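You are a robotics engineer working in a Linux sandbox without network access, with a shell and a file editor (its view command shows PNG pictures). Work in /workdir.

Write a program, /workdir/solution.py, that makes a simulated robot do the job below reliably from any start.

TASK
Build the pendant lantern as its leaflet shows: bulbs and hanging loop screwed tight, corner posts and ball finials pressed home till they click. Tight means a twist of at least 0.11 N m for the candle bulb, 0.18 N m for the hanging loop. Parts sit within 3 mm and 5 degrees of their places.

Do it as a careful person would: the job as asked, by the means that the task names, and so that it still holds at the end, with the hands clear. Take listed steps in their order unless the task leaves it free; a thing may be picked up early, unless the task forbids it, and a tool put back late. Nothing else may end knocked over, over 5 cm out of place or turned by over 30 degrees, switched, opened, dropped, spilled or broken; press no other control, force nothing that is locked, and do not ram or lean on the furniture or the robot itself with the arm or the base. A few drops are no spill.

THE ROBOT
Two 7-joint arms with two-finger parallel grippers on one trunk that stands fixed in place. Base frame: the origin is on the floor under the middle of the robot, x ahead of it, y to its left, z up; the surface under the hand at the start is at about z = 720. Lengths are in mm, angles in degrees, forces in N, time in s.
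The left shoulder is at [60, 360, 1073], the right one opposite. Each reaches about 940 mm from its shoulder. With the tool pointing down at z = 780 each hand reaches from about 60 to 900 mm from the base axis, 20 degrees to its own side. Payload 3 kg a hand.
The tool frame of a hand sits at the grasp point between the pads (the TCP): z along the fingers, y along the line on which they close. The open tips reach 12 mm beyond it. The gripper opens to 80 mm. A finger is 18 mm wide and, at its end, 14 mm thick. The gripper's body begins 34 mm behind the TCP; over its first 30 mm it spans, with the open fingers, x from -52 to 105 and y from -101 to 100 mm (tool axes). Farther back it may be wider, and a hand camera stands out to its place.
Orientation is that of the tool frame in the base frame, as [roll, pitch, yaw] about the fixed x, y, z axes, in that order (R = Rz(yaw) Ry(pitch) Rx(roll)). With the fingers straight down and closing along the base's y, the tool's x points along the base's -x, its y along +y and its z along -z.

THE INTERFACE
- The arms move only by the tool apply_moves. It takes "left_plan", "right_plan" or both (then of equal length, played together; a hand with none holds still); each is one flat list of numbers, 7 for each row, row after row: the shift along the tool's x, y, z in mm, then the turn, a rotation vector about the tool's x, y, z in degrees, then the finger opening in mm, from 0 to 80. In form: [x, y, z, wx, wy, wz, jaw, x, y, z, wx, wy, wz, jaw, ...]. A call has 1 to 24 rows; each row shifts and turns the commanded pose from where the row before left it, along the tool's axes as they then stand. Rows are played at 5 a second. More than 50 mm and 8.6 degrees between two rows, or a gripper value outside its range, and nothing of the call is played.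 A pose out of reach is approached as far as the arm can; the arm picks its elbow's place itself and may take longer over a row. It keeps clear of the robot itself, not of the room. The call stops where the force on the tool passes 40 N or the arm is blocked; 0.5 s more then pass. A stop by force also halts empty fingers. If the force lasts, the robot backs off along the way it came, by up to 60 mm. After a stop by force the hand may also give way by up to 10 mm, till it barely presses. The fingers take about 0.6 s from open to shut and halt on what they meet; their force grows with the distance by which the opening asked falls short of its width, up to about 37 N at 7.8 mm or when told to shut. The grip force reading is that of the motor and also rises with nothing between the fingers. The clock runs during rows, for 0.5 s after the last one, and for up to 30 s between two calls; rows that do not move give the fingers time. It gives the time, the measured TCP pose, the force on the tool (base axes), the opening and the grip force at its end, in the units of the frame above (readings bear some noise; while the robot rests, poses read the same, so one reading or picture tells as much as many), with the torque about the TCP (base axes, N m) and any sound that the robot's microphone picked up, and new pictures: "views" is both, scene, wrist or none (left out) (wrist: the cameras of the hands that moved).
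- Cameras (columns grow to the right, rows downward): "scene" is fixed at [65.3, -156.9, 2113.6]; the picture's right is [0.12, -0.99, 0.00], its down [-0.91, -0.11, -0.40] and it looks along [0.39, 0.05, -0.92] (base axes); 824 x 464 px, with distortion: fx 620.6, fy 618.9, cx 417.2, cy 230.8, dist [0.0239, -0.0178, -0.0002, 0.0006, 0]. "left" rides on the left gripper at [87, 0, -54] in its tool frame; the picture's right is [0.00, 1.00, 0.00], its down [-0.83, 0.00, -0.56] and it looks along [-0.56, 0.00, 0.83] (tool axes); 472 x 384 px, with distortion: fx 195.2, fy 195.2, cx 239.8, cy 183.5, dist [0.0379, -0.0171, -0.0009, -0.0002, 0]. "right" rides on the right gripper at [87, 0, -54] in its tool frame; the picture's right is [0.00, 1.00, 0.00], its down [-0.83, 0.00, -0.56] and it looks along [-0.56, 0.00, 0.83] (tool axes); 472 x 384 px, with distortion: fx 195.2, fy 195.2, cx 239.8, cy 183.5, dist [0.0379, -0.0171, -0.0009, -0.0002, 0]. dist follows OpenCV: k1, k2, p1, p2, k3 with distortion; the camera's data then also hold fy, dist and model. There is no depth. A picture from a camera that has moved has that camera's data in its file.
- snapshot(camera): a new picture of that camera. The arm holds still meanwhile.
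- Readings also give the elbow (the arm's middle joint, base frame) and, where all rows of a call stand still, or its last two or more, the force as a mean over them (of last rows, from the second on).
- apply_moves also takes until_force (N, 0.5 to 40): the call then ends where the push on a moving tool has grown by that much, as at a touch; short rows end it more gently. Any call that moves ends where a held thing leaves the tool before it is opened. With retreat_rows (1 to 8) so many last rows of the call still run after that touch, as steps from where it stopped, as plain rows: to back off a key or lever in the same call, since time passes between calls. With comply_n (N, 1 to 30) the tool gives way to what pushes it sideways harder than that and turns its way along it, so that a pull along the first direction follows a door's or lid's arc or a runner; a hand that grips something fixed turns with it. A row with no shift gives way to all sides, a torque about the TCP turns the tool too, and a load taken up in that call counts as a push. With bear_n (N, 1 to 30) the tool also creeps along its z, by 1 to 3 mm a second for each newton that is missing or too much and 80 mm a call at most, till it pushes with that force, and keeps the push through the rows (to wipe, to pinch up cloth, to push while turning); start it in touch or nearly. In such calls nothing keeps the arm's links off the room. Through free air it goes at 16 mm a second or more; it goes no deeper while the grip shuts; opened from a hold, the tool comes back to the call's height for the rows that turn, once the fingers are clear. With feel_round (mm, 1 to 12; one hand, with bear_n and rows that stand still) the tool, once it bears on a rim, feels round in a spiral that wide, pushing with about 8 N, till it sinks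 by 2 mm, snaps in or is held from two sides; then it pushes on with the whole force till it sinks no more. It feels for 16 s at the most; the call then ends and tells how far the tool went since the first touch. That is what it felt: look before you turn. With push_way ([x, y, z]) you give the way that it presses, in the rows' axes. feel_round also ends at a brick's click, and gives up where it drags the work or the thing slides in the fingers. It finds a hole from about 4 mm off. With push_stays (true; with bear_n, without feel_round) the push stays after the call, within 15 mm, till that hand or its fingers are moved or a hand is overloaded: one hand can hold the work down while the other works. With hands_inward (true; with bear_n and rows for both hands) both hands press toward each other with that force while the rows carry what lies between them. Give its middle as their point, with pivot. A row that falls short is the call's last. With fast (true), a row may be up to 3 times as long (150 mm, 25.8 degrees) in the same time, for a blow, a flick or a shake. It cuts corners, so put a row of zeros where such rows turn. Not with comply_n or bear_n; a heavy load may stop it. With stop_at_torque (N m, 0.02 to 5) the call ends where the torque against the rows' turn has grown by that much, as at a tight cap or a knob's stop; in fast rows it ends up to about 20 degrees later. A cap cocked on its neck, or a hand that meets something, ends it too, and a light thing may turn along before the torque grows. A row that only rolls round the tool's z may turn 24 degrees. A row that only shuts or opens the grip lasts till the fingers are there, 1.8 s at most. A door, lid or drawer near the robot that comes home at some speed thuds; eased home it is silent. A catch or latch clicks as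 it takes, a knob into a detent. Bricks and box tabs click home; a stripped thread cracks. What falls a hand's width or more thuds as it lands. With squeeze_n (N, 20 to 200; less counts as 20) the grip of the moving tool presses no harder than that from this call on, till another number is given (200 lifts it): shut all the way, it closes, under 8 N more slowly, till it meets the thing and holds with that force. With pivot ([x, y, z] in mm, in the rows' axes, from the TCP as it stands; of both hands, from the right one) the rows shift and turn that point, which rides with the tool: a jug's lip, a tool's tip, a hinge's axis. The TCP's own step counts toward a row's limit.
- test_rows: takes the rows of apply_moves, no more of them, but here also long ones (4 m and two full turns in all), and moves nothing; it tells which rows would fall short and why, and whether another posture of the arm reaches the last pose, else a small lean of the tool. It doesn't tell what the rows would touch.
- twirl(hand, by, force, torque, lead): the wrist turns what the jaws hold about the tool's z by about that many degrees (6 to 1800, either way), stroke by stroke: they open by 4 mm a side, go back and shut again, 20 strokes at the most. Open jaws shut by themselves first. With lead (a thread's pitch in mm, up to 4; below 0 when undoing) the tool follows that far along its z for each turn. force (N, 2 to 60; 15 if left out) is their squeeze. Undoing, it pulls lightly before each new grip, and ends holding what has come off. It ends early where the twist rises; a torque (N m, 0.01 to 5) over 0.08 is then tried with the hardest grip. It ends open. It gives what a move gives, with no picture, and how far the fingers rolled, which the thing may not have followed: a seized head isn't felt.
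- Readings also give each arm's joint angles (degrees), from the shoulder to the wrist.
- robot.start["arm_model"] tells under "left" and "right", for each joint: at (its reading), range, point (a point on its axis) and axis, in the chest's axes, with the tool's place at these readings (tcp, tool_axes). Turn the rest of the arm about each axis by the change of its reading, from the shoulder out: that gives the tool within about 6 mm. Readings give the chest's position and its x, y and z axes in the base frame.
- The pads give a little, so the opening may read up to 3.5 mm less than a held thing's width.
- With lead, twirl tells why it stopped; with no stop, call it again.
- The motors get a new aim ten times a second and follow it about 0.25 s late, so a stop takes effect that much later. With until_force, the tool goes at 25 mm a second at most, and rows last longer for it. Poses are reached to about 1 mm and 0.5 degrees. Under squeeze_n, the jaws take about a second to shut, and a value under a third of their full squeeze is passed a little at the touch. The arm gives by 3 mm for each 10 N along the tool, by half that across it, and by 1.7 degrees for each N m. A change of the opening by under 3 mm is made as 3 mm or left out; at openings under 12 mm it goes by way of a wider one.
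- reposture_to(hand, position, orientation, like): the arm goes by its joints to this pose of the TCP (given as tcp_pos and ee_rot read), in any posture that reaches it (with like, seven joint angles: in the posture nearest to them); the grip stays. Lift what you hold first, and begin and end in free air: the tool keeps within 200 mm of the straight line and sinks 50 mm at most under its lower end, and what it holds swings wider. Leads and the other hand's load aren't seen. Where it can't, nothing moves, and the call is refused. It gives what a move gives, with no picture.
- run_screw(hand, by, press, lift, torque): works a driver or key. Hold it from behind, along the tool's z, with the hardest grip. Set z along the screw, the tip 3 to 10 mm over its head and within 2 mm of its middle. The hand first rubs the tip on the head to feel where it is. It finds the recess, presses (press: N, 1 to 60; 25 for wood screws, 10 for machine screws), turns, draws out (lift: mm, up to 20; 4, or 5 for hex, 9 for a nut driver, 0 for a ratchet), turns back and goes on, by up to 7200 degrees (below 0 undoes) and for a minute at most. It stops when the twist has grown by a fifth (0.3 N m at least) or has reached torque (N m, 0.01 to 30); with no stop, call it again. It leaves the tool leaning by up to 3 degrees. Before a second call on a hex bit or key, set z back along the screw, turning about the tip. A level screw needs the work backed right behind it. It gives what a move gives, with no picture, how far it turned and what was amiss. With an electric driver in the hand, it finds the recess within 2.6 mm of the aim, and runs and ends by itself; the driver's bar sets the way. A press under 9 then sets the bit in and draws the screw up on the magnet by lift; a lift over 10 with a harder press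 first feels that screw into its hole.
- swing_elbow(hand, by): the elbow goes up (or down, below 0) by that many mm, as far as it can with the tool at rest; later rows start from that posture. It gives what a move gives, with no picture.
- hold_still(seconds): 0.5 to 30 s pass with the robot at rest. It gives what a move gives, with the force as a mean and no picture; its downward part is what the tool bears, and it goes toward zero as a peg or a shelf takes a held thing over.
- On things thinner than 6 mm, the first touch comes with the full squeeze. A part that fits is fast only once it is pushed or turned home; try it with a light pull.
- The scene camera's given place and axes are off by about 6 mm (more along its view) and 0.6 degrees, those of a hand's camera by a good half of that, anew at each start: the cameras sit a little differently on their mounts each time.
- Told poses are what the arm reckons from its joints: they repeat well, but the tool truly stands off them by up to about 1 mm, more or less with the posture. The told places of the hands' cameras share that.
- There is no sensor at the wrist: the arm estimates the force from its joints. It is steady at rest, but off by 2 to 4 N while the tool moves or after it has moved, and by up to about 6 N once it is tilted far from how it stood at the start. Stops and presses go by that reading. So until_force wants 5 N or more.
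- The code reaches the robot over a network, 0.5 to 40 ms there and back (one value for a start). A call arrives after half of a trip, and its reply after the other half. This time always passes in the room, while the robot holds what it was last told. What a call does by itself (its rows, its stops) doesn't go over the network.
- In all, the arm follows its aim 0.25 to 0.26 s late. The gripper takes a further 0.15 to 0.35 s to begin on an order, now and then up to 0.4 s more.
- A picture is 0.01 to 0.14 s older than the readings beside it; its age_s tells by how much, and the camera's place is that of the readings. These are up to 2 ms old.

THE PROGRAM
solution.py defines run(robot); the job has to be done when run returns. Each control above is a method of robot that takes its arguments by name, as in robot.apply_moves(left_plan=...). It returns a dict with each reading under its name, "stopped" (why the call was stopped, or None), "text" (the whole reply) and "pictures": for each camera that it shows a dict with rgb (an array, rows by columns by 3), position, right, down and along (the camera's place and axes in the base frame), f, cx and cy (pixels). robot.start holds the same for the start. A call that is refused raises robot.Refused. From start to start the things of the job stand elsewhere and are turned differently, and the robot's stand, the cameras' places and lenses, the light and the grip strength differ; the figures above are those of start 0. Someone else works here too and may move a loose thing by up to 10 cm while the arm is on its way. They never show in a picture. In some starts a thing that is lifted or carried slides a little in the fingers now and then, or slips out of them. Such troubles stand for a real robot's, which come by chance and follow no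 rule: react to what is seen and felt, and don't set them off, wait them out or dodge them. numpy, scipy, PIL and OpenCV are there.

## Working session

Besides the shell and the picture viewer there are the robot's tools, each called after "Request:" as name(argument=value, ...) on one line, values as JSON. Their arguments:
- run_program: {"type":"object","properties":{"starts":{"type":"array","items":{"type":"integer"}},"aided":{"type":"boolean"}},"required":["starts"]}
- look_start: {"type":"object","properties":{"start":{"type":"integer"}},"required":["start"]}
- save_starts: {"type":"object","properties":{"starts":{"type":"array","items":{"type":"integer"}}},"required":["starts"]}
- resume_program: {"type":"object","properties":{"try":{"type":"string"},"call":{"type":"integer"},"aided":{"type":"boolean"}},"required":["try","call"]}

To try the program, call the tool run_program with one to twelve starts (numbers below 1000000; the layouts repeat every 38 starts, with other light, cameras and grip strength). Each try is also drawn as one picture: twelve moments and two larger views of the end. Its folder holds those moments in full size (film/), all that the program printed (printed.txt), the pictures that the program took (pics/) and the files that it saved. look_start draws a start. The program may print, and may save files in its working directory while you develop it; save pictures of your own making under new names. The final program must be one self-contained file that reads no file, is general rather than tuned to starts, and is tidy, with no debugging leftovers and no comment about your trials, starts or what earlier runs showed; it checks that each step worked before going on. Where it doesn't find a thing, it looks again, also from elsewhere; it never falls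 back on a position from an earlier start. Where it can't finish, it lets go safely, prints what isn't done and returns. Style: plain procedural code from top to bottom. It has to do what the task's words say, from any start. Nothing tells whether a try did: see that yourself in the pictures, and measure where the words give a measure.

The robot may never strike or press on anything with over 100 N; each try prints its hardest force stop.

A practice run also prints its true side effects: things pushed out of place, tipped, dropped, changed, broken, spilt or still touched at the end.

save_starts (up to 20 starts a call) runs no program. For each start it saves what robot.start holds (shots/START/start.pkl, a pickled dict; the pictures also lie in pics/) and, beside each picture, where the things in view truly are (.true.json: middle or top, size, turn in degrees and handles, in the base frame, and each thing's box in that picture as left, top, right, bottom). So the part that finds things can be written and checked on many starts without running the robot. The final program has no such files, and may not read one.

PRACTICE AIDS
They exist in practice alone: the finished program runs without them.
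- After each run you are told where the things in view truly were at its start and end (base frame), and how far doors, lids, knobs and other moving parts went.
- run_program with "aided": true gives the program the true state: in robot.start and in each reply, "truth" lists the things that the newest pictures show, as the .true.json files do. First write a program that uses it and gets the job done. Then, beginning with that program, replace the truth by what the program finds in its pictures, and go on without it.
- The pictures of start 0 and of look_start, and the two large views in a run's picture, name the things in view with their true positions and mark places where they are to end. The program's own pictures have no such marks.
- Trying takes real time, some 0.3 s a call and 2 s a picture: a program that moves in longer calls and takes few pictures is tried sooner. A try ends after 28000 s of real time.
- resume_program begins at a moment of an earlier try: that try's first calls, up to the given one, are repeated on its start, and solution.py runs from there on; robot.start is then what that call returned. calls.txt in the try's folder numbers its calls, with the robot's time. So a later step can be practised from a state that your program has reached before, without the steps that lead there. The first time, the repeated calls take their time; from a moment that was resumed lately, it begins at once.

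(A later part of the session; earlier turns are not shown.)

```bash
cd /workdir; cat src/s3_parts.py src/s4_vision.py
```

```text
# ---------------------------------------------------------------- the kit

STEMS = 37.0 * compass(12)[[3, 7, 11], :2]
CORNERS = 73.0 * np.array([(1, 1), (-1, 1), (-1, -1), (1, -1)])
RACK_SLOTS, RACK_FLOOR, RACK_TOP = (-84.0, -28.0, 28.0, 84.0), 8.0, 36.0
BLOCK_HOLES = (-70.0, 0.0, 70.0)
BULB_GLASS = [(16.5, 7.3), (23, 10.8), (28, 13.7), (38, 16), (47, 16), (63, 12.2), (73, 7.6), (85, 0.6)]
FINIAL_BALL = [(11, 5.2), (13, 7), (16, 8.4), (19, 8.8), (22, 8.4), (25, 7), (26.5, 5.8), (28, 4)]


def unlined(solid):
    return {**solid, "creases": [], "limbs": []}


def base_shape():
    pieces = [box(BLACK, (-84.6, -84.6, 2), (84.6, 84.6, 8))]
    for low, high in ((-83.4, -72), (72, 83.4)):
        pieces += [box(BLACK, (-73, low, 8), (73, high, 16.4)), box(BLACK, (low, -73, 8), (high, 73, 16.4))]
    for x, y in CORNERS:
        pieces += [box(BLACK, (x - 12, y - 12, 8), (x + 12, y + 12, 30.3), 3.0), square_hole(BLACK, x, y, 30.3, 6.4)]
    for x, y in STEMS:
        pieces += [unlined(lathe(BRASS, [(8, 13), (22, 13)], x, y)), lathe(BRASS, [(22, 8.9), (90, 8.9)], x, y),
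                   round_hole(BRASS, x, y, 90, 6.4)]
    return shape(*pieces)


def roof_shape():
    pieces = [lathe(BLACK, [(28, 14), (52, 14)]), lathe(BRASS, [(52, 4), (71, 4)])]
    for low, high in ((-85, -63), (63, 85)):
        pieces += [box(BLACK, (-85, low, 0), (85, high, 10)), box(BLACK, (low, -63, 0), (high, 63, 10))]
    pieces += [round_hole(BLACK, x, y, 10, 3.7) for x, y in CORNERS]
    for way in compass(4):
        rib = [way * out + UP * z for out, z in ((72, 11.7), (57, 17.6), (42, 19), (27, 22), (12, 31.7))]
        pieces += [rod(BLACK, a, b, 4) for a, b in zip(rib, rib[1:])]
    return shape(*pieces)


def loop_shape():
    ring = compass(18)[:, [0, 2, 1]] * 14.7 + 30.6 * UP
    return shape(lathe(BRASS, [(0, 12.2), (11, 12.2)]), round_hole(BRASS, 0, 0, 0, 4.2, -1),
                 *[rod(BRASS, a, b, 2.9) for a, b in zip(ring, np.roll(ring, 1, axis=0))])


def tube_shape(colour, foot, top, height, bore):
    return shape(lathe(colour, [(0, foot), (height, top)]), round_hole(colour, 0, 0, height, bore),
                 round_hole(colour, 0, 0, 0, bore, -1))


SHAPES = {
    "base": base_shape(),
    "roof": roof_shape(),
    "loop": loop_shape(),
    "finial": shape(lathe(BRASS, [(0, 8.15), (10.4, 8.15)]), lathe(BRASS, FINIAL_BALL), round_hole(BRASS, 0, 0, 0, 3.1, -1)),
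    "cup": tube_shape(BRASS, 19.1, 21.1, 12.2, 9.8),
    "sleeve": tube_shape(WHITE, 12, 12, 55, 9.7),
    "collar": tube_shape(BLACK, 15.1, 15.45, 11.6, 4.4),
    "bulb": shape(lathe(WHITE, [(0.5, 5.4), (16.5, 5.4)]), lathe(WHITE, BULB_GLASS)),
    "post": shape(box(BLACK, (-6, -6, 0), (6, 6, 175), 3.0), lathe(BLACK, [(175, 3), (192, 3), (194.5, 1.5)])),
    "rack": shape(box(WOOD, (-110, -32, 0), (110, 32, RACK_TOP))),
    "block": shape(box(WOOD, (-100, -28, 0), (100, 28, 24.5)), *[round_hole(WOOD, x, 0, 24.5, 7) for x in BLOCK_HOLES]),
}
FINGER = shape(box(BLACK, (-9, 0, -7), (9, 14.5, 12)),
               piece(WHITE, [(side * 10, y, z) for side in (-1, 1)
                             for y, z in ((9, -6), (17, -6), (16, -22), (27, -22), (13, -36), (27, -36))]))
PALM = shape(box(WHITE, (-20, -102, -100), (20, 102, -34)))


def gripper_at(tool, jaw):
    return [(PALM, tool), (FINGER, tool @ shift(y=jaw / 2)), (FINGER, tool @ turn(z=180) @ shift(y=jaw / 2))]


# ---------------------------------------------------------------- pictures

EYES = {}  # each hand camera's pose in its tool frame
TINTS = {}  # the table's hue in each hand camera


def ramp(value, start, end):
    return np.clip((value - start) / (end - start), 0, 1)


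def colour_shares(rgb, hand):
    """How much each pixel looks brass, black, white, wooden and table green.

    Hues are taken relative to the table's, which a camera's first picture gives beside the grey gripper.
    """
    smooth = cv2.GaussianBlur(rgb, (0, 0), 0.7)
    logs = np.log(smooth + 6)
    hues, light = logs[..., ::2] - logs[..., 1:2], logs[..., 1]
    if hand not in TINTS:
        grey = np.median(hues[-12:], axis=(0, 1))
        table = (hues < grey - (0.05, 0.04)).all(2)
        TINTS[hand] = np.median(hues[table], axis=0) if table.mean() > 0.03 else grey - (0.11, 0.14)
    red, blue = cv2.split(hues - TINTS[hand])
    glare = ramp(smooth[..., 1], 215, 240) * ramp(blue, 0.03, -0.03)
    warm = np.maximum(ramp(red - 0.5 * blue, 0.18, 0.34), glare)
    yellow = np.maximum(ramp(-blue - 0.7 * red, -0.04, 0.04), glare)
    green = ramp(red, 0.085, 0.04) * ramp(blue, 0.17, 0.09) * (1 - warm)
    table = green > 0.8
    dark = ramp(light - np.median(light[table] if table.mean() > 0.03 else light), -0.35, -0.65)
    plain = np.clip(1 - warm - green, 0, 1)
    return np.dstack([warm * yellow, plain * dark, plain * (1 - dark), warm * (1 - yellow),
                      green]).astype(np.float32)


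def make_view(picture, hand, tool, jaw):
    rgb = picture["rgb"].astype(np.float32)
    if hand not in EYES:
        told = shift(*picture["position"])
        axes = np.column_stack([picture["right"], picture["down"], picture["along"]])
        told[:3, :3] = Rotation.from_matrix(axes).as_matrix()
        EYES[hand] = inverse(tool) @ told
    red, green, blue = cv2.split(rgb)
    return {"hand": hand, "tool": tool, "jaw": jaw, "colours": colour_shares(rgb, hand),
            "tones": np.dstack([0.3 * red + 0.6 * green + 0.1 * blue, 2.5 * (red - green), blue - green]),
            "focal": np.array([picture["f"], picture.get("fy", picture["f"])]),
            "centre": np.array([picture["cx"], picture["cy"]]),
            "dist": np.array(picture.get("dist", np.zeros(5)), float)}


def camera(view):
    return view["tool"] @ EYES[view["hand"]]


def project(view, points):
    """The pixels of points; what lies beside or behind the camera lands outside the picture."""
    local = carry(inverse(camera(view)), points)
    flat = local[..., :2] / np.maximum(local[..., 2:], 1.0)
    x, y = np.clip(flat[..., 0], -1.5, 1.5), np.clip(flat[..., 1], -1.5, 1.5)
    k1, k2, p1, p2, k3 = view["dist"]
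    r2 = np.minimum(x * x + y * y, 2.6)
    flat = flat * (1 + r2 * (k1 + r2 * (k2 + r2 * k3)))[..., None]
    flat[..., 0] += 2 * p1 * x * y + p2 * (r2 + 2 * x * x)
    flat[..., 1] += p1 * (r2 + 2 * y * y) + 2 * p2 * x * y
    return np.clip(flat, -40, 40) * view["focal"] + view["centre"]


def on_level(view, pixels, z):
    """Where the rays through pixels meet the level z."""
    flat = (np.asarray(pixels, float).reshape(-1, 1, 2) - view["centre"]) / view["focal"]
    flat = cv2.undistortPoints(flat, np.eye(3), view["dist"]).reshape(-1, 2)
    eye = camera(view)
    rays = np.column_stack([flat, np.ones(len(flat))]) @ eye[:3, :3].T
    return eye[:3, 3] + rays * ((z - eye[2, 3]) / np.minimum(rays[:, 2:], -1e-3))


def sample(image, pixels):
    grid = np.asarray(pixels, np.float32).reshape(len(pixels), -1, 2)
    values = cv2.remap(image, grid, None, cv2.INTER_LINEAR, borderMode=cv2.BORDER_REPLICATE)
    return values.reshape(*np.shape(pixels)[:-1], *image.shape[2:])


def in_picture(view, pixels, border=5):
    rows, columns = view["colours"].shape[:2]
    return ((pixels > border) & (pixels < (columns - 1 - border, rows - 1 - border))).all(-1)


def in_sight(view, points, others, grow=2.0):
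    """Which points the picture shows, with these (shape, pose) pairs and the hand in the way."""
    seen = in_picture(view, project(view, points))
    for form, pose in others + gripper_at(view["tool"], view["jaw"]):
        if seen.any():
            seen[seen] = ~hidden_by(form, pose, points[seen], camera(view)[:3, 3], grow)
    return seen


def paint(view, shapes, colour=None):
    """The silhouette of these (shape, pose) pairs, or that of their solids of one colour."""
    mask = np.zeros(view["colours"].shape[:2], np.uint8)
    solids = [carry(pose, solid["corners"]) for form, pose in shapes for solid in form["solids"]
              if colour in (None, solid["colour"])]
    if solids:
        corners, cuts = np.vstack(solids), np.cumsum([len(solid) for solid in solids])[:-1]
        pixels, depths = np.round(project(view, corners) * 16).astype(np.int32), carry(inverse(camera(view)), corners)[:, 2]
        for outline, depth in zip(np.split(pixels, cuts), np.split(depths, cuts)):
            if (depth > 5).sum() > 2:
                cv2.fillConvexPoly(mask, cv2.convexHull(outline[depth > -40]), 1, shift=4)
    return mask


# ---------------------------------------------------------------- fitting shapes to edges

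def edge_points(view, form, pose, others):
    """The shape's edges that show against another colour: points, outward normals, sorts, colours."""
    eye = carry(inverse(pose), camera(view)[:3, 3])
    point, tangent, first, second = (form["creases"][:, i:i + 3] for i in (0, 3, 6, 9))
    sort, sight = form["creases"][:, 12], unit(eye - point)
    front, back = (first * sight).sum(1), (second * sight).sum(1)
    normal = unit(np.cross(tangent, sight))
    outward = np.where(sort[:, None] == HOLE, second, first + second)
    normal *= np.sign((normal * outward).sum(1))[:, None]
    shown = np.where(sort == HOLE, front > 0.3, front * back < 0)
    shown &= np.abs((tangent * sight).sum(1)) < 0.96
    rows = [np.column_stack([point, normal, form["creases"][:, 12:]])[shown]]

    centre, axis, radius, slope, colour = np.split(form["limbs"], [3, 6, 7, 8], axis=1)
    height = ((eye - centre) * axis).sum(1, keepdims=True)
    toward = eye - centre - height * axis
    cosine = (radius + slope * height) / np.maximum(np.linalg.norm(toward, axis=1, keepdims=True), 1e-6)
    sine = np.sqrt(np.maximum(1 - cosine ** 2, 0))
    for side in (-1, 1):
        way = cosine * unit(toward) + side * sine * np.cross(axis, unit(toward))
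        rows.append(np.column_stack([centre + radius * way, unit(way - slope * axis),
                                     np.full(len(way), OUTLINE), colour])[sine[:, 0] > 0.25])

    rows = np.vstack(rows)
    points, normals = carry(pose, rows[:, :3]), rows[:, 3:6] @ pose[:3, :3].T
    keep = in_sight(view, points, others) & ~hidden_by(form, pose, points, camera(view)[:3, 3], -0.4)
    if keep.any():
        pixels, ways, _ = across_edges(view, points, normals)
        around = others + gripper_at(view["tool"], view["jaw"])
        for colour in np.unique(rows[keep, 7]):
            own, other = paint(view, [(form, pose)], colour), paint(view, around, colour)
            backed = sample(own | other, pixels + 2.5 * ways) | sample(other, pixels)
            keep &= ~((backed > 0) & (rows[:, 7] == colour) & (rows[:, 6] == OUTLINE))
    return rows[keep]


def across_edges(view, points, normals):
    """Each edge point's pixel, its outward way in the picture and the pixels per mm that way."""
    pixels = project(view, points)
    along = unit(project(view, points + 0.2 * np.cross(normals, unit(points - camera(view)[:3, 3]))) - pixels)
    ways = along[:, ::-1] * (1, -1)
    gains = ((project(view, points + 0.2 * normals) - pixels) * ways).sum(1) / 0.2
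    return pixels, ways * np.sign(gains)[:, None], np.abs(gains)


def find_edges(view, pixels, ways, sorts, colours, reach):
    """How many pixels outward each edge truly lies, and how clear it is (0 to 1)."""
    steps = np.arange(-reach - 3, reach + 3.01, 0.5)
    line = pixels[:, None] + steps[:, None] * ways[:, None]
    beside = 0.7 * ways[:, None, ::-1] * (1, -1)
    tones = (sample(view["tones"], line + beside) + sample(view["tones"], line - beside)) / 2
    shares = sample(view["colours"], line)
    each = np.arange(len(pixels))
    own = shares[each, :, colours.astype(int)]
    own += (colours == BRASS)[:, None] * shares[..., WOOD] * 0.5 + (colours == WOOD)[:, None] * shares[..., BRASS]
    own = np.where((sorts == HOLE)[:, None], np.log(tones[..., 0] + 6), own)
    drop = np.zeros_like(own)
    drop[:, 3:-3] = np.clip(own[:, :-6] - own[:, 6:], 0, 1)
    change = np.zeros_like(tones)
    change[:, 1:-1] = tones[:, 2:] - tones[:, :-2]
    change[(sorts == HOLE) | (colours == BLACK), :, 1:] *= 0.3
    steep = cv2.GaussianBlur(np.linalg.norm(change, axis=2), (3, 1), 0)
    merit = np.sqrt(steep) * drop * np.exp(-0.5 * (steps / reach) ** 2) * (np.abs(steps) <= reach)
    best = merit.argmax(1).clip(4, len(steps) - 5)
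    clear = ramp(drop[each, best], 0.1, 0.4)
    for _ in range(2):
        best += np.stack([steep[each, best + i] for i in (-1, 0, 1)]).argmax(0) - 1
    before, peak, after = (steep[each, best + i] for i in (-1, 0, 1))
    fine = np.clip(0.5 * (after - before) / np.maximum(2 * peak - before - after, 1e-3), -1, 1)
    return steps[best] + 0.5 * fine, clear * ramp(peak, 2, 10)


def nudged(pose, twist, about):
    """The pose shifted by twist[:3] and turned by twist[3:] about a point, in outer axes."""
    return shift(*(about + twist[:3])) @ turn(*twist[3:]) @ shift(*-about) @ pose


def fit(form, pose, views, leeway, others=(), reach=6.0, axes=np.eye(3), eye_leeway=None):
    """Fit a shape to the edges in some views.

    leeway is how far the pose may be off along and about the given axes. With eye_leeway, the
    camera's place on the hand is fitted too. Gives the pose and the share of edges that agree.
    """
    sigmas = np.hstack([leeway, 0.3, np.zeros(6) if eye_leeway is None else eye_leeway])
    stiffness = 1 / np.maximum(sigmas, 1e-4) ** 2
    total, agree = np.zeros(13), 0.0
    reaches = [r for r in (reach, reach, 0.7 * reach, 0.5 * reach, 0.3 * reach) if r > 2] + [2, 2, 1.5, 1.5]
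    for count, span in enumerate(reaches):
        if count % 2 == 0:
            edges = [edge_points(view, form, pose, list(others)) for view in views]
        about, slopes, gaps, clears = carry(pose, form["middle"]), [], [], []
        for view, rows in zip(views, edges):
            if len(rows) < 4:
                continue
            points, normals, eye = carry(pose, rows[:, :3]), rows[:, 3:6] @ pose[:3, :3].T, camera(view)
            pixels, ways, gains = across_edges(view, points, normals)
            gap, clear = find_edges(view, pixels, ways, rows[:, 6], rows[:, 7], np.ceil(2 * span) / 2)
            pull = normals * gains[:, None]
            slopes.append(np.column_stack([
                pull @ axes, np.radians(np.cross(points - about, pull)) @ axes, rows[:, 6] == OUTLINE,
                -pull @ eye[:3, :3], -np.radians(np.cross(points - eye[:3, 3], pull)) @ eye[:3, :3]]))
            gaps.append(gap - total[6] * (rows[:, 6] == OUTLINE))
            clears.append(clear)
        if not slopes:
            return pose, 0.0
        slopes, gaps, clears = np.vstack(slopes), np.hstack(gaps), np.hstack(clears)
        step = np.zeros(13)
        for scale in (span, 0.5 * span, 0.25 * span):
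            weights = 2 * clears / (1 + ((gaps - slopes @ step) / scale) ** 2) ** 2
            step = np.linalg.solve((slopes.T * weights) @ slopes + np.diag(stiffness),
                                   slopes.T @ (weights * gaps) - stiffness * total)
        total += step
        pose = nudged(pose, np.hstack([axes @ step[:3], axes @ step[3:6]]), about)
        if eye_leeway is not None:
            EYES[views[0]["hand"]] = EYES[views[0]["hand"]] @ shift(*step[7:10]) @ turn(*step[10:])
        agree = float(np.mean((np.abs(gaps - slopes @ step) < 0.8) & (clears > 0.2)))
    return pose, agree
```

```bash
cd /workdir; cat src/s5_arm.py src/s6_room.py
```

```text
# ---------------------------------------------------------------- the arms

LINK = {"clicked": False}  # the robot, its latest readings, and whether the part in work has clicked
ARMS = {hand: {} for hand in HANDS}  # each arm's model, commanded pose and opening, and what it holds


class Setback(Exception):
    """A step did not come off."""


def connect(robot):
    LINK.update(robot=robot, readings=robot.start)
    chest = shift(*robot.start["chest position"])
    chest[:3, :3] = np.transpose(robot.start["chest axes"])
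    for hand in HANDS:
        model = robot.start["arm_model"][hand]
        tool = shift(*model["tcp"])
        tool[:3, :3] = Rotation.from_matrix(np.transpose(model["tool_axes"])).as_matrix()
        ARMS[hand].update(at=np.array(model["at"]), range=np.array(model["range"]), tool=chest @ tool,
                          points=carry(chest, model["point"]), axes=unit(model["axis"]) @ chest[:3, :3].T,
                          aim=tool_pose(hand), rests=0, jaw=80.0, load=None)


def reading(hand, name):
    return np.array(LINK["readings"][f"{hand}_{name}"], float)


def tool_pose(hand):
    pose = shift(*reading(hand, "tcp_pos"))
    pose[:3, :3] = Rotation.from_euler("xyz", reading(hand, "ee_rot"), degrees=True).as_matrix()
    return pose


def holds(hand):
    return reading(hand, "grip_width") > 2


def command(name, **arguments):
    try:
        LINK["readings"] = getattr(LINK["robot"], name)(**arguments)
    except LINK["robot"].Refused as refusal:
        raise Setback(f"{name} was refused: {refusal}") from refusal
    LINK["clicked"] |= any(sound in str(LINK["readings"].get("heard")) for sound in ("snap", "click"))
    return LINK["readings"]


def hand_pose(place, yaw, lean=0.0, roll=0.0):
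    """A tool pose. With no lean it points down and its camera looks toward yaw; lean raises the camera."""
    return shift(*place) @ turn(z=yaw) @ turn(x=roll) @ turn(y=lean + 180.0)


def hand_angles(hand, pose):
    """A tool pose's yaw, lean and roll, the yaw on the turn that suits the wrist."""
    across, along = pose[:3, 1], pose[:3, 2]
    middle = easy_yaw(hand, pose[:3, 3])
    yaw = middle + wrap(heading(across) - 90 - middle)
    roll = np.degrees(np.arcsin(np.clip(across[2], -1, 1)))
    along = along @ (turn(z=yaw) @ turn(x=roll))[:3, :3]
    return np.array([yaw, np.degrees(np.arctan2(-along[0], -along[2])), roll])


def bearing(hand, place):
    return heading(np.asarray(place)[:2] - ARMS[hand]["points"][0, :2])


def stretch(hand, place):
    return float(np.linalg.norm(np.asarray(place)[:2] - ARMS[hand]["points"][0, :2]))


def easy_yaw(hand, place):
    """The yaw at which the last joint is in the middle of its range."""
    return bearing(hand, place) - ARMS[hand]["axes"][0, 2] * ARMS[hand]["range"][6].mean()


def arm_frames(hand, joints):
    """For rows of joint angles: the tool poses and each joint's point and axis."""
    arm = ARMS[hand]
    frames = np.tile(np.eye(4), (len(joints), 1, 1))
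    points, axes = [], []
    for point, axis, change in zip(arm["points"], arm["axes"], np.radians(joints - arm["at"]).T):
        points.append(frames[:, :3, :3] @ point + frames[:, :3, 3])
        axes.append(frames[:, :3, :3] @ axis)
        cross = np.cross(np.eye(3), axis)
        step = np.tile(np.eye(4), (len(joints), 1, 1))
        step[:, :3, :3] += np.sin(change)[:, None, None] * cross + (1 - np.cos(change))[:, None, None] * (cross @ cross)
        step[:, :3, 3] = point - step[:, :3, :3] @ point
        frames = frames @ step
    return frames @ arm["tool"], np.stack(points, 1), np.stack(axes, 1)


def stepped(hand, joints, poses, wish=0.0):
    """Rows of joint angles moved toward tool poses by the least motion, as the robot does it."""
    tools, points, axes = arm_frames(hand, joints)
    twist = Rotation.from_matrix(poses[:, :3, :3] @ tools[:, :3, :3].transpose(0, 2, 1)).as_rotvec()
    error = np.hstack([(poses[:, :3, 3] - tools[:, :3, 3]) / 300, twist])
    effect = np.concatenate([np.cross(axes, tools[:, None, :3, 3] - points) / 300, axes], axis=2)
    left = error - np.einsum("nij,ni->nj", effect, np.radians(wish + 0 * joints))
    weights = np.linalg.solve(effect.transpose(0, 2, 1) @ effect + 0.0005 * np.eye(6), left[..., None])
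    step = wish + np.degrees(effect @ weights)[..., 0]
    return joints + step / np.maximum(np.abs(step).max(1, keepdims=True) / 20, 1)


def spare_turn(hand, joints, poses):
    """How far each row of joint angles stays from the limits; below zero where it misses its pose."""
    low, high = ARMS[hand]["range"].T
    low = low + (0, 0, 0, 28, 0, 0, 0)  # the elbow is straight well before its stop
    spare = np.minimum(joints - low, high - joints).min(1)
    miss = np.linalg.norm((arm_frames(hand, joints)[0] - poses)[:, :3] * (100, 100, 100, 1), axis=(1, 2))
    return np.where(miss < 1.5, np.minimum(spare, 85 - np.abs(joints[:, 2])), -1.0)


def postures(hand, poses):
    """The joint angles at these tool poses, when the arm comes from above with its elbow up."""
    poses, side = np.array(poses), ARMS[hand]["axes"][0, 2]
    starts, joints = [], []
    for pose in poses:
        yaw, way = hand_angles(hand, pose)[0], bearing(hand, pose[:3, 3])
        inward = turn(z=way)[:3, 0] * min(650 - stretch(hand, pose[:3, 3]), 0)
        starts.append(hand_pose(pose[:3, 3] + inward + 60 * UP, yaw))
        joints.append([side * way, 25, 0, 120, 0, 35, side * (way - yaw)])
    starts, joints = np.array(starts), np.array(joints)
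    for _ in range(8):
        joints = stepped(hand, joints, starts, -joints * (0, 0, 1, 0, 0, 0, 0))
    turns = Rotation.from_matrix(starts[:, :3, :3].transpose(0, 2, 1) @ poses[:, :3, :3]).as_rotvec()
    for share in np.minimum(np.arange(1, 25) / 20, 1):
        between = starts + share * (poses - starts)
        between[:, :3, :3] = starts[:, :3, :3] @ Rotation.from_rotvec(share * turns).as_matrix()
        joints = stepped(hand, joints, between)
    return joints


def follow(hand, joints, poses):
    """The joint angles that the arm goes through along these poses."""
    rows = [np.array(joints, float)[None]]
    for pose in poses:
        rows.append(stepped(hand, stepped(hand, rows[-1], pose[None]), pose[None]))
    return np.vstack(rows[1:])


def blend(a, b, share):
    pose = a @ turn(*(turn_between(a, b) * share))
    pose[:3, 3] += (b[:3, 3] - a[:3, 3]) * share
    return pose


def play(hand, poses, **options):
    """Play one row to each pose. Gives why it stopped, or None."""
    arm = ARMS[hand]
    for first in range(0, len(poses), 24):
        rows = []
        for pose in poses[first:first + 24]:
            rows += [*carry(inverse(arm["aim"]), pose[:3, 3]), *turn_between(arm["aim"], pose), arm["jaw"]]
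            arm["aim"] = pose
        stopped = command("apply_moves", **{f"{hand}_plan": [float(v) for v in rows]}, **options)["stopped"]
        actual = tool_pose(hand)
        astray = apart(arm["aim"], actual) > 8 or np.linalg.norm(turn_between(arm["aim"], actual)) > 3
        if stopped or astray or "bear_n" in options or "comply_n" in options:
            arm.update(aim=actual, rests=0)
        if arm["load"] and arm["jaw"] == 0 and not holds(hand):
            raise Setback(f"the {arm['load']['kind']} slipped out of the fingers")
        if stopped:
            return stopped
    return None


def line(a, b, speed):
    """The poses of the rows from a to b, at so many mm a row."""
    count = max(apart(a, b) / speed, np.linalg.norm(turn_between(a, b)) / min(8.0, speed), 1)
    return [blend(a, b, share) for share in np.linspace(0, 1, int(np.ceil(count)) + 1)[1:]]


def settle(hand):
    """Come to rest in free air, and learn from the reading where the commanded pose lies."""
    arm = ARMS[hand]
    play(hand, [arm["aim"]])
    arm["rests"] = min(arm["rests"] + 1, 4)
    arm["aim"] = blend(arm["aim"], tool_pose(hand), 1 / arm["rests"])


def move(hand, pose, speed=15.0):
    """A straight move through free air."""
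    stopped = play(hand, line(ARMS[hand]["aim"], pose, speed))
    if stopped:
        raise Setback(stopped)


def set_jaws(hand, opening, squeeze=200):
    ARMS[hand]["jaw"] = float(np.clip(opening, 0, 80))
    play(hand, [ARMS[hand]["aim"]] * 4, squeeze_n=squeeze)
    return float(reading(hand, "grip_width"))


def look(hand):
    settle(hand)
    picture = LINK["robot"].snapshot(camera=hand)["pictures"][hand]
    return make_view(picture, hand, tool_pose(hand), float(reading(hand, "grip_width")))


# ---------------------------------------------------------------- room to move

THINGS = []  # everything of the kit: kind, pose, and seat (its pose on the base) once it is built in
ROOM = {"clutter": np.zeros((0, 3))}  # the table's edges, and whatever else stands on it
PALM_BOXES = np.array([[(-24, -103, -62), (24, 103, -34)], [(-32, -103, -150), (32, 103, -55)],
                       [(25, -7, -112), (62, 7, -78)], [(55, -7, -94), (90, 7, -62)]], float)
CAMERA_BALL = (94.0, 0.0, -63.0), 23.0
SURVEY_Z = TABLE_Z + 320.0  # a hand at this height clears everything on the table


def skin(form, gap=5.0):
    """Points all over a shape's surface."""
    points = [form["corners"], form["creases"][:, :3]]
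    for solid in form["solids"]:
        low, high, planes = solid["corners"].min(0), solid["corners"].max(0), solid["planes"]
        grid = np.array(list(itertools.product(*[np.linspace(a, b, int((b - a) / gap) + 2) for a, b in zip(low, high)])))
        heights = grid @ planes[:, :3].T + planes[:, 3]
        onto = grid - heights.max(1)[:, None] * planes[heights.argmax(1), :3]
        points.append(onto[np.abs(heights.max(1)) < gap / 2])
    points = np.vstack(points)
    return points[np.unique(np.round(points / (0.7 * gap)), axis=0, return_index=True)[1]]


SKINS = {kind: skin(form) for kind, form in SHAPES.items()}


def every(kind):
    return [thing for thing in THINGS if thing["kind"] == kind]


def the(kind):
    if not every(kind):
        raise Setback(f"the {kind} is not to be seen")
    return every(kind)[0]


def besides(*left_out):
    """The things that rest somewhere, but for these."""
    left_out += tuple(ARMS[hand]["load"] for hand in HANDS)
    return [thing for thing in THINGS if not any(thing is other for other in left_out)]


def posed(things):
    return [(SHAPES[thing["kind"]], thing["pose"]) for thing in things]


def middle_of(kind, pose):
    return carry(pose, SHAPES[kind]["middle"])


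def within_table(points):
    """How far points lie inside the table's edge."""
    return -(np.asarray(points)[..., :2] @ ROOM["edges"][:, :2].T + ROOM["edges"][:, 2]).max(-1)


def obstacles(things):
    return np.vstack([ROOM["clutter"]] + [carry(thing["pose"], SKINS[thing["kind"]]) for thing in things])


def box_distance(points, boxes):
    if len(points) == 0:
        return 99.0
    outside = np.maximum(np.maximum(boxes[:, 0] - points[:, None], points[:, None] - boxes[:, 1]), 0)
    return float(np.sqrt((outside * outside).sum(2).min()))


def hand_room(pose, jaw, points):
    """The room that the fingers, palm and camera have among these points, up to 40 mm."""
    local = carry(inverse(pose), points)
    local = local[(np.abs(local - (43, 0, -70)) < (115, 145, 122)).all(1)]
    local[:, 1] = np.abs(local[:, 1])
    fingers = np.array([[(-9, 0, -7), (9, 15, 12)], [(-10, 9, -14), (10, 22, -7)],
                        [(-10, 13, -36), (10, 27, -14)]]) + (0, jaw / 2, 0)
    middle, radius = CAMERA_BALL
    palm_corners = [corner for low_high in PALM_BOXES[:2] for corner in itertools.product(*low_high.T)]
    body = min(box_distance(local, PALM_BOXES), np.linalg.norm(local - middle, axis=1).min(initial=99) - radius,
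               carry(pose, palm_corners)[:, 2].min() - TABLE_Z, carry(pose, middle)[2] - radius - TABLE_Z)
    return min(box_distance(local, fingers), body - 1, 40.0)


def arm_balls(hand, joints):
    """Balls that cover the forearm and wrist, for rows of joint angles: centres and radii."""
    tools, points, axes = arm_frames(hand, joints)
    elbow, wrist, cross = points[:, 3], points[:, 4], axes[:, 5]
    balls = [(tools[:, :3, 3] - back * tools[:, :3, 2], radius) for back, radius in ((135, 47), (190, 52), (250, 55))]
    balls += [(wrist + side * cross, 58) for side in (-65, 0, 65)]
    balls += [(wrist + share * (elbow - wrist) + side * cross, 55) for share in (0.2, 0.4) for side in (-60, 60)]
    balls += [(wrist + share * (elbow - wrist), 85) for share in (0.6, 0.8, 1.0)]
    return np.stack([centre for centre, _ in balls], 1), np.array([radius for _, radius in balls])


def arm_room(hand, joints, tree):
    """The room that the arm has from the table and a tree of points, for rows of joint angles."""
    centres, radii = arm_balls(hand, joints)
    nearest = tree.query(centres, distance_upper_bound=140)[0]
    return (np.minimum(nearest, centres[..., 2] - TABLE_Z) - radii).min(1)


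def load_room(load, pose, points):
    """The room that a held thing has among these points, up to 40 mm."""
    if load is None:
        return 40.0
    form, at = SHAPES[load["kind"]], pose @ load["grip"]
    near = points[(np.abs(points - carry(at, form["middle"])) < form["radius"] + 40).all(1)]
    return min(distance_to(form, at, near).min(initial=40.0), carry(at, form["corners"])[:, 2].min() - TABLE_Z)


def sweep(hand, a, b, speed):
    """The poses of the rows from a to b, turning the way round that the wrist can."""
    start, end = hand_angles(hand, a), hand_angles(hand, b)
    count = int(np.ceil(max(apart(a, b) / speed, np.linalg.norm(end - start) / min(7.5, 0.35 * speed), 1)))
    return [hand_pose(a[:3, 3] + share * (b[:3, 3] - a[:3, 3]), *(start + share * (end - start)))
            for share in np.linspace(0, 1, count + 1)[1:]]


def ways_up(hand, pose, level, clear):
    """Up to two poses at this level to which the hand can rise, straight up if it can."""
    rise = max(level - pose[2, 3], 0)
    inward = -carry(turn(z=bearing(hand, pose[:3, 3])), compass(8)[[0, 1, 7, 2, 6, 3, 5, 4]])
    sides = [np.zeros(3)] + [out * way for out in (45, 110) for way in inward]
    tops = [shift(*(side + rise * UP)) @ pose for side in sides]
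    reached = spare_turn(hand, postures(hand, tops), np.array(tops)) > 2
    return list(itertools.islice((top for top, good in zip(tops, reached) if good and clear(pose, top)), 2))


def routes(hand, start, goal, clear):
    """Ways from start to goal as lists of corners, the low and short ones first."""
    low, high = sorted((start[2, 3], goal[2, 3]))
    yield [goal]
    for level in [*np.arange(low, high - 20, 50), *(high + np.array([0, 25, 55, 90, 130, 180, 240, 310]))]:
        for up, over in itertools.product(*[ways_up(hand, pose, level, clear) for pose in (start, goal)]):
            middle = (up[:3, 3] + over[:3, 3]) / 2
            first, last = hand_angles(hand, up), hand_angles(hand, over)
            yield [up, over, goal]
            yield [up, hand_pose(over[:3, 3], *first), over, goal]
            yield [up, hand_pose(up[:3, 3], *last), over, goal]
            for out in (stretch(hand, middle), 560.0, 420.0):
                place = middle + (out - stretch(hand, middle)) * turn(z=bearing(hand, middle))[:3, 0]
                yield [up, hand_pose(place, (first[0] + last[0]) / 2), over, goal]
                yield [up, hand_pose(place, first[0]), hand_pose(place, last[0]), over, goal]


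def find_way(hand, joints, start, goal, onward, jaw, load):
    """The corners of a way that keeps hand, load and arm clear and lets the arm go on to a pose, or None.

    A load stays over the table if it can.
    """
    points = obstacles(besides())
    tree, known = cKDTree(points), {}

    def room(pose):
        key = pose.round(2).tobytes()
        if key not in known:
            known[key] = min(hand_room(pose, jaw, points), load_room(load, pose, points))
        return known[key]

    def inland(pose):
        return within_table(middle_of(load["kind"], pose @ load["grip"])) if load else np.inf

    def clear(a, b):
        return all(room(pose) >= min(margin, *[room(end) - 1 + 0.01 * margin * apart(pose, end) for end in (start, goal)])
                   and inland(pose) >= brink for pose in sweep(hand, a, b, 15.0))

    present = arm_room(hand, joints[None], tree)[0]
    for margin, brink in ((18.0, min(inland(start), inland(goal), 90) - 30), (7.0, -np.inf)):
        for corners in routes(hand, start, goal, clear):
            if all(clear(a, b) for a, b in zip([start] + corners, corners)):
                rows = [pose for a, b in zip([start] + corners, corners + [onward]) for pose in sweep(hand, a, b, 30.0)]
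                angles = follow(hand, joints, rows)
                rooms = arm_room(hand, angles, tree)
                if (spare_turn(hand, angles, np.array(rows))[1:].min() > 0
                        and rooms.min() > min(margin, present - 2, max(rooms[-1] - 2, 0))):
                    return corners
    return None


def go_if_clear(hand, goal, onward):
    """Go to a pose if there is a clear way. Tells whether there was."""
    arm = ARMS[hand]
    jaw = max(arm["jaw"], float(reading(hand, "grip_width")))
    corners = find_way(hand, reading(hand, "joint angles"), arm["aim"], goal, onward, jaw, arm["load"])
    if corners is None:
        return False
    legs = [(a, b) for a, b in zip([arm["aim"]] + corners, corners) if b is goal or not np.allclose(a, b)]
    stopped = play(hand, [pose for a, b in legs for pose in sweep(hand, a, b, 25.0 if arm["load"] else 35.0) + [b]])
    if stopped or apart(arm["aim"], goal) > 3 or np.linalg.norm(turn_between(arm["aim"], goal)) > 2:
        raise Setback(stopped or f"the {hand} hand fell short")
    return True


def make_way(hand, goal, onward):
    """Go to a pose, if need be with stops at which the elbow is lifted."""
    stops = [shift(z=60) @ goal, hand_pose([*goal[:2, 3], SURVEY_Z], hand_angles(hand, goal)[0])]
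    if go_if_clear(hand, goal, onward):
        return
    for stop in [None] + stops + stops[:1]:
        if stop is None or go_if_clear(hand, stop, stop):
            command("swing_elbow", hand=hand, by=300)
            ARMS[hand].update(aim=tool_pose(hand), rests=0)
            if go_if_clear(hand, goal, onward):
                return
    raise Setback(f"there is no clear way for the {hand} hand")


def park(hand):
    """Put a hand well out of the other's way, and bring its arm back into its easy posture."""
    side = np.sign(ARMS[hand]["points"][0, 1])
    pose = hand_pose((380, side * 560, SURVEY_Z + 40), side * 30)
    if apart(ARMS[hand]["aim"], pose) > 30:
        make_way(hand, pose, pose)
        easy = postures(hand, [pose])[0]
        if np.abs(easy - reading(hand, "joint angles")).max() > 30:
            command("reposture_to", hand=hand, position=pose[:3, 3].tolist(), like=easy.tolist(),
                    orientation=Rotation.from_matrix(pose[:3, :3]).as_euler("xyz", degrees=True).tolist())
            ARMS[hand].update(aim=tool_pose(hand), rests=0)


def travel(hand, goal, onward=None):
    """Go to a pose in free air, in a posture from which the hand can go straight on to onward."""
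    park(HANDS[hand == HANDS[0]])
    make_way(hand, goal, goal if onward is None else onward)
```

```bash
cd /workdir; cat src/s7_find.py
```

```text
# ---------------------------------------------------------------- finding things

KIT = {"base": 1, "roof": 1, "block": 1, "rack": 1, "post": 4, "bulb": 3, "sleeve": 3, "cup": 3, "loop": 1,
       "collar": 1, "finial": 4}
# The height of its foot and its tilt, for each part that can lie on its side.
LYING = {"bulb": (20.6, 97), "finial": (7.8, 86), "loop": (14.8, 103.6), "sleeve": (12, 90), "post": (6, 90)}
CELL = 2.0
EYE_LEEWAY = [4, 4, 4, 0.5, 0.5, 0.5]


def lies(pose):
    return bool(abs(pose[2, 2]) < 0.7)


def ways_to_rest(kind):
    """The poses in which a thing can rest on the table, its middle over the origin."""
    poses = [shift(z=LYING[kind][0]) @ turn(y=LYING[kind][1]) @ turn(z=90)] if kind in LYING else []
    poses += [np.eye(4)] if kind not in ("bulb", "post") else []
    return [shift(*-carry(pose, SHAPES[kind]["middle"])[:2], TABLE_Z) @ pose for pose in poses]


def body(kind):
    """A thing's largest solid."""
    return max(SHAPES[kind]["solids"], key=lambda solid: np.ptp(solid["corners"], axis=0).prod())


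def core(kind):
    """Points spread through the inside of a thing, where it has its main colour."""
    form, dice = SHAPES[kind], np.random.default_rng(0)
    points = dice.uniform(form["corners"].min(0), form["corners"].max(0), (3000, 3))
    depths = [(points @ solid["planes"][:, :3].T + solid["planes"][:, 3]).max(1) for solid in form["solids"]
              if solid["colour"] == body(kind)["colour"]]
    return points[np.min(depths, axis=0) < -1][:150]


CORES = {kind: core(kind) for kind in KIT}


def table_grid(cell, z):
    x, y = np.meshgrid(np.arange(160, 1150, cell), np.arange(-850, 700, cell), indexing="ij")
    return np.dstack([x, y, np.full_like(x, z)])


def covered(view, shapes, grow, colour=None):
    return cv2.dilate(paint(view, shapes, colour), cv2.getStructuringElement(cv2.MORPH_ELLIPSE, (2 * grow + 1,) * 2))


def ballots(view, things):
    """For each pixel beside the hand: its colour shares, or a sixth share where a known thing shows."""
    known = covered(view, posed(things), 2)[..., None]
    hand = covered(view, gripper_at(view["tool"], view["jaw"]), 8)[..., None]
    shares = np.dstack([view["colours"] * (1 - known), known]) * (1 - hand)
    return np.pad(shares[2:-2, 2:-2], ((2, 2), (2, 2), (0, 0)))


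def likely_poses(kind, views, things):
    """Where the pictures show an unclaimed patch like this thing: groups of poses, the best place first."""
    if kind == "post":
        yield from ((1, [rack["pose"] @ shift(x, 0, RACK_FLOOR)]) for rack in every("rack") for x in RACK_SLOTS)
    form, papers, found = SHAPES[kind], [ballots(view, things) for view in views], []
    half = int(form["radius"] / CELL) + 8
    for rest in ways_to_rest(kind):
        grid = table_grid(CELL, carry(rest, body(kind)["corners"])[:, 2].mean())
        coarse = [project(view, cv2.resize(grid, None, fx=0.2, fy=0.2)).astype(np.float32) for view in views]
        votes = sum(sample(np.dstack([paper[..., body(kind)["colour"]], paper[..., GREEN], paper[..., :5].sum(2)]),
                           cv2.resize(pixels, grid.shape[1::-1])) for paper, pixels in zip(papers, coarse))
        own, green, count = cv2.split(votes)
        alike = np.clip((0.7 * own + 0.3 * count - 1.3 * green) / (count + 0.1), 0, 1)
        taken = np.clip((count - 2 * green) / (count + 0.1), 0, 1)
        turns = range(0, 360, 10) if lies(rest) or len(form["solids"]) > 2 or form["radius"] > 60 else [0]
        scores = []
        for degrees in turns:
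            inside = np.zeros((2 * half + 1,) * 2, np.uint8)
            for solid in form["solids"]:
                flat = carry(turn(z=degrees) @ rest, solid["corners"])[:, 1::-1] / CELL + half
                cv2.fillConvexPoly(inside, cv2.convexHull(np.round(16 * flat).astype(np.int32)), 1, shift=4)
            around = cv2.dilate(inside, cv2.getStructuringElement(cv2.MORPH_ELLIPSE, (9, 9))) - inside
            scores.append(cv2.filter2D(alike, -1, inside / inside.sum()) - cv2.filter2D(taken, -1, around / around.sum()))
        scores = np.array(scores)
        best = scores.max(0)
        for _ in range(8):
            row, column = np.unravel_index(best.argmax(), best.shape)
            here = scores[:, row, column]
            peaks = (here >= np.roll(here, 1)) & (here >= np.roll(here, -1)) & (here > 0.9 * here.max())
            ways = np.array(turns)[peaks]
            found.append((here.max(), [shift(*grid[row, column, :2]) @ turn(z=degrees) @ rest for degrees in ways]))
            cv2.circle(best, (int(column), int(row)), half // 2, -1.0, -1)
    yield from sorted((pair for pair in found if pair[0] > 0.15), key=lambda pair: -pair[0])


def best_views(kind, pose, views, others, count):
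    """The views that show a thing largest and most of it."""
    points = carry(pose, CORES[kind])
    shares = [in_sight(view, points, others).mean() for view in views]
    worth = [share ** 2 / np.linalg.norm(camera(view)[:3, 3] - points.mean(0)) for view, share in zip(views, shares)]
    return [views[i] for i in np.argsort(worth)[::-1][:count] if shares[i] > 0.3]


def fit_resting(kind, pose, views, others, off=5.0, count=3):
    """Fit a thing that rests somewhere, from a pose that may be so many mm off."""
    views = best_views(kind, pose, views, others, count)
    if not views:
        return pose, 0.0
    form = SHAPES[kind]
    spin = min(np.degrees(off / form["radius"]), 20)
    if lies(pose):
        leeway, axes = [off, off, 0.2, 0, 5 if kind == "bulb" else 0.5, spin], turn(z=heading(pose[:3, 2]))[:3, :3]
    else:
        tip = 1.0 if kind == "post" else 0
        leeway, axes = [off, off, 0, tip, tip, 3 if kind == "post" else spin], np.eye(3)
    nearest = min(np.linalg.norm(camera(view)[:3, 3] - carry(pose, form["middle"])) for view in views)
    return fit(form, pose, views, leeway, others, np.clip(1.5 * off * views[0]["focal"][0] / nearest, 3, 12), axes)


def traces(kind, view, others):
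    """For each pixel: above zero where it has this thing's colour for no other known reason, below zero on the table."""
    colour = body(kind)["colour"]
    own = view["colours"][..., colour] * (1 - covered(view, others, 2, colour))
    trace = (own - 2 * view["colours"][..., GREEN]) * (1 - covered(view, gripper_at(view["tool"], view["jaw"]), 8))
    return np.pad(trace[2:-2, 2:-2], 2)


def likeliest(kind, fits, views, others):
    """That of some (pose, agreement) pairs which best accounts for edges and traces; in doubt the first."""
    marks = [traces(kind, view, others) for view in views]
    covers = [sum((mark * paint(view, [(SHAPES[kind], pose)])).sum() for mark, view in zip(marks, views)) for pose, _ in fits]
    merits = np.array([agree for _, agree in fits]) + np.array(covers) / max(np.abs(covers).max(), 50)
    merits[0] += 0.02
    return fits[merits.argmax()]


def fit_either_way(kind, pose, views, others, off=5.0, count=3):
    """Fit a resting thing and, if it lies, see whether it fits better with its ends swapped."""
    views = best_views(kind, pose, views, others, count)
    pose, agree = fit_resting(kind, pose, views, others, off)
    if not lies(pose):
        return pose, agree
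    pivot = carry(pose, body(kind)["corners"].mean(0)) if kind == "post" else middle_of(kind, pose)
    swapped = fit_resting(kind, nudged(pose, np.array([0, 0, 0, 0, 0, 180]), pivot), views, others, off)
    return likeliest(kind, [(pose, agree), swapped], views, others)


def missing(kind):
    return KIT[kind] - len(every(kind))


def locate(kind, views, guesses=(), count=3):
    """Add the missing things of this kind to the known ones, as far as the views show them."""
    wanted, others, found = missing(kind), posed(besides()), []
    tries = itertools.chain([(0.6, [pose]) for pose in guesses], likely_poses(kind, views, besides()))
    for score, poses in tries if wanted else []:
        pose, agree = max((fit_either_way(kind, pose, views, others, count=count) for pose in poses), key=lambda pair: pair[1])
        taken = [thing["pose"] for thing in besides() if thing["kind"] == kind] + [pose for pose, _, _ in found]
        if agree > 0.5 and all(np.linalg.norm(middle_of(kind, pose) - middle_of(kind, other)) > 14 for other in taken):
            found.append((pose, agree, score))
        if sum(agree > 0.65 for _, agree, _ in found) == wanted:
            break
    found.sort(key=lambda one: -one[1] - one[2])
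    THINGS.extend({"kind": kind, "pose": pose, "seat": None} for pose, _, _ in found[:wanted])


def map_clutter(views):
    """Find the table's top, and what stands on it besides the kit."""
    cell, papers = 10.0, [ballots(view, besides()) for view in views]

    def votes(z):
        return sum(sample(paper, project(view, table_grid(cell, z))) for paper, view in zip(papers, views))

    def filled(shares):
        return (shares[..., GREEN] < 0.5) & (shares[..., :4].sum(2) >= shares[..., 5])

    def opened(mask, size):
        return cv2.morphologyEx(mask.astype(np.uint8), cv2.MORPH_OPEN, np.ones((size, size))) > 0

    grid, shares = table_grid(cell, TABLE_Z), votes(TABLE_Z + 4)
    table = cv2.boxPoints(cv2.minAreaRect(grid[opened(shares[..., GREEN] > 0.9, 5)][:, :2].astype(np.float32)))
    ROOM["edges"] = ConvexHull(table).equations
    wall = grid[..., 0] > np.sort(table[:, 0])[2] - 20
    taken = opened(filled(shares) & (within_table(grid) > 15), 3)
    wooden = opened(taken & (shares[..., WOOD] > 0.4 * shares.sum(2)), 2)
    leaflets = taken & ~wall & (cv2.dilate(wooden.astype(np.uint8), np.ones((25, 25))) == 0)
    count = np.cumsum(taken, axis=0)
    depth = cell * (count - np.maximum.accumulate(np.where(taken, 0, count), axis=0))
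    taken, points = taken | wall, []
    for height in np.arange(4, 290, cell):  # a leaflet leans back; the rest is as high as the views allow
        above = taken & np.where(leaflets, 1.65 * depth > height, filled(votes(TABLE_Z + height + cell)) | wall)
        points.append(grid[taken & (cv2.erode(above.astype(np.uint8), np.ones((3, 3))) == 0)] + height * UP)
        taken = above
    ROOM["clutter"] = np.vstack(points)


def scan(yaw=0):
    """Pictures of the whole table from above, the cameras looking toward yaw."""
    views = []
    for hand, lanes in zip(HANDS, ((-480, -300, -120), (380, 210, 40))):
        for number, y in enumerate(lanes):
            for x, lean in ((480, 25), (680, 15))[::(-1) ** number]:
                travel(hand, hand_pose((x, y, SURVEY_Z), yaw, lean))
                if ARMS[hand]["jaw"] < 80:
                    set_jaws(hand, 80)
                views.append(look(hand))
    return views


def close_views(hand, place, yaws):
    """Close pictures of a place from as many of these sides as the arm has room for."""
    views = []
    for yaw in yaws:
        for distance, lean in itertools.product((190, 250, 310), (10, 0, 25)):
            tool = hand_pose((0, 0, 0), easy_yaw(hand, place) + yaw, lean)
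            tool[:3, 3] = place - carry(tool @ EYES[hand], distance * UP)
            if strain(hand, [tool], [80], 0, obstacles(besides()))[0] < 6:
                ARMS[hand]["jaw"] = 80.0
                travel(hand, tool)
                views.append(look(hand))
                break
    return views


def nearest_hand(place):
    return min(HANDS, key=lambda hand: stretch(hand, place))


def calibrate(hand, views):
    """Find how a camera truly sits on its hand, by looking at one large part from all round."""
    thing = min((the("base"), the("roof")), key=lambda one: stretch(hand, one["pose"][:3, 3]))
    close = close_views(hand, middle_of(thing["kind"], thing["pose"]), (-120, -40, 40, 120))
    own = close + [view for view in views if view["hand"] == hand]
    thing["pose"], agree = fit(SHAPES[thing["kind"]], thing["pose"], own, [6, 6, 0, 0, 0, 2], posed(besides(thing)), 12,
                               eye_leeway=EYE_LEEWAY)
    if agree < 0.5:
        raise Setback(f"the {hand} camera could not be calibrated")


def first_survey(views):
    """Find everything on the table, and calibrate both cameras."""
    THINGS.clear()
    locate("base", views, count=1)
    base = the("base")
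    for hand, off in zip(HANDS, (5, 0)):
        base["pose"], _ = fit(SHAPES["base"], base["pose"], [view for view in views if view["hand"] == hand],
                              [off, off, 0, 0, 0, off], reach=8, eye_leeway=EYE_LEEWAY)
    for kind in KIT:
        locate(kind, views)
    map_clutter(views)
    for hand in reversed(HANDS):
        calibrate(hand, views)
    take_stock(views)
    ROOM["backdrops"] = [cv2.dilate(ballots(view, THINGS), np.ones((7, 7))) for view in views]


def move_base(pose):
    """Note where the base stands, and with it all that is built on it."""
    the("base")["pose"] = shift(*pose[:2, 3], TABLE_Z) @ turn(z=heading(pose[:3, 0]))
    for thing in THINGS:
        if thing["seat"] is not None:
            thing["pose"] = the("base")["pose"] @ thing["seat"]


def take_stock(views):
    """Find anew where the base and all loose things are."""
    base = the("base")
    loose = [thing for thing in besides(base) if thing["seat"] is None]
    THINGS[:] = besides(*loose)
    built = besides(base)
    places = ([shift(*(poses[0][:2, 3] - base["pose"][:2, 3])) @ base["pose"] @ turn(z=degrees) for degrees in range(-40, 41, 10)]
              for _, poses in likely_poses("base", views, []))
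    for poses in itertools.chain([[base["pose"]]], places):
        pose, agree = max((fit_resting("base", pose, views, [(SHAPES[one["kind"]], pose @ one["seat"]) for one in built], 7)
                           for pose in poses), key=lambda pair: pair[1])
        if agree > 0.55:
            move_base(pose)
            break
    else:
        raise Setback("the base is not to be seen")
    for kind in KIT:
        locate(kind, views, [thing["pose"] for thing in loose if thing["kind"] == kind])
    map_clutter(views)


# ---------------------------------------------------------------- finding a part that has strayed

def clouds(kind, views):
    """The clouds of points that a scan shows newly in this thing's colour, the clearest first."""
    cell = 5.0
    marks = [np.minimum(traces(kind, view, posed(besides())), backdrop[..., body(kind)["colour"]] < 0.2)
             for view, backdrop in zip(views, ROOM["backdrops"])]
    grid = np.stack([table_grid(cell, TABLE_Z + height) for height in np.arange(5, 270, cell)])
    inside, votes = within_table(grid[0]) > 0, np.zeros(grid.shape[:3])
    for level, points in zip(votes, grid):
        for mark, view in zip(marks, views):
            coarse = project(view, cv2.resize(points, None, fx=0.5, fy=0.5)).astype(np.float32)
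            level += sample(mark, cv2.resize(coarse, points.shape[1::-1])) * inside
    labels, count = ndimage.label(ndimage.binary_dilation(votes > 1.5))
    weights = ndimage.sum_labels(np.maximum(votes - 1.5, 0) ** 2, labels, np.arange(count) + 1)
    return [grid[(labels == label + 1) & (votes > max(1.5, 0.4 * votes[labels == label + 1].max()))]
            for label in np.argsort(-weights)[:4]]


def poses_over(kind, cloud, views):
    """Poses near a cloud in which a thing covers its traces in the views, each with how well it does."""
    form, dice, count, tries = SHAPES[kind], np.random.default_rng(0), 24, 60
    marks, tree = [cv2.GaussianBlur(traces(kind, view, posed(besides())), (0, 0), 1) for view in views], cKDTree(cloud)
    places, turns = dice.choice(cloud, count), Rotation.from_quat(dice.normal(size=(count, 4)))
    for step in np.geomspace(1, 0.02, 30):
        noise = dice.normal(size=(tries, count, 6)) * step * np.linspace(0, 1, tries)[:, None, None]
        places = (places + 20 * noise[..., :3]).reshape(-1, 3)
        turns = Rotation.from_rotvec(noise[..., 3:].reshape(-1, 3)) * turns[np.tile(np.arange(count), tries)]
        points = places[:, None] + (CORES[kind] - form["middle"]) @ turns.as_matrix().transpose(0, 2, 1)
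        scores = np.mean([sample(mark, project(view, points)).mean(1) for mark, view in zip(marks, views)], axis=0)
        scores -= (np.maximum(tree.query(places)[0] - 0.5 * form["radius"], 0) + np.maximum(TABLE_Z - points[..., 2].min(1), 0)) / 20
        best = scores.reshape(tries, count).argmax(0) * count + np.arange(count)
        places, turns, scores = places[best], turns[best], scores[best]
    return [(score, shift(*place) @ turn(*twist) @ shift(*-form["middle"]))
            for score, place, twist in zip(scores, places, turns.as_rotvec(degrees=True))]


def identify(kind, cloud, views):
    """Add a thing that rests on or against others at a cloud, if close views show one there."""
    fits = [fit(SHAPES[kind], pose, views, [4, 4, 4, 12, 12, 12], posed(besides()), 4)
            for score, pose in poses_over(kind, cloud, views) if score > 0.1]
    fits = [(pose, agree) for pose, agree in fits if agree > 0.55]
    if fits:
        pose = likeliest(kind, fits, views, posed(besides()))[0]
        if lies(pose):
            step = {"post": 90, "roof": 90, "loop": 180}.get(kind, 1)
            pose = pose @ turn(z=step * round((heading(pose[2, :3]) - 90) / step))
        THINGS.append({"kind": kind, "pose": fit_either_way(kind, pose, views, posed(besides()), 8)[0], "seat": None})


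def search(kind, views):
    """Look for missing things: closely where a scan shows their colour, and then all over from other sides."""
    for cloud in clouds(kind, views):
        if missing(kind):
            close = close_views(nearest_hand(cloud.mean(0)), cloud.mean(0), (-120, -40, 40, 120))
            if len(close) > 1:
                identify(kind, cloud, close)
    for yaw in (-70, 70):
        if missing(kind):
            locate(kind, scan(yaw))
    map_clutter(views)
```

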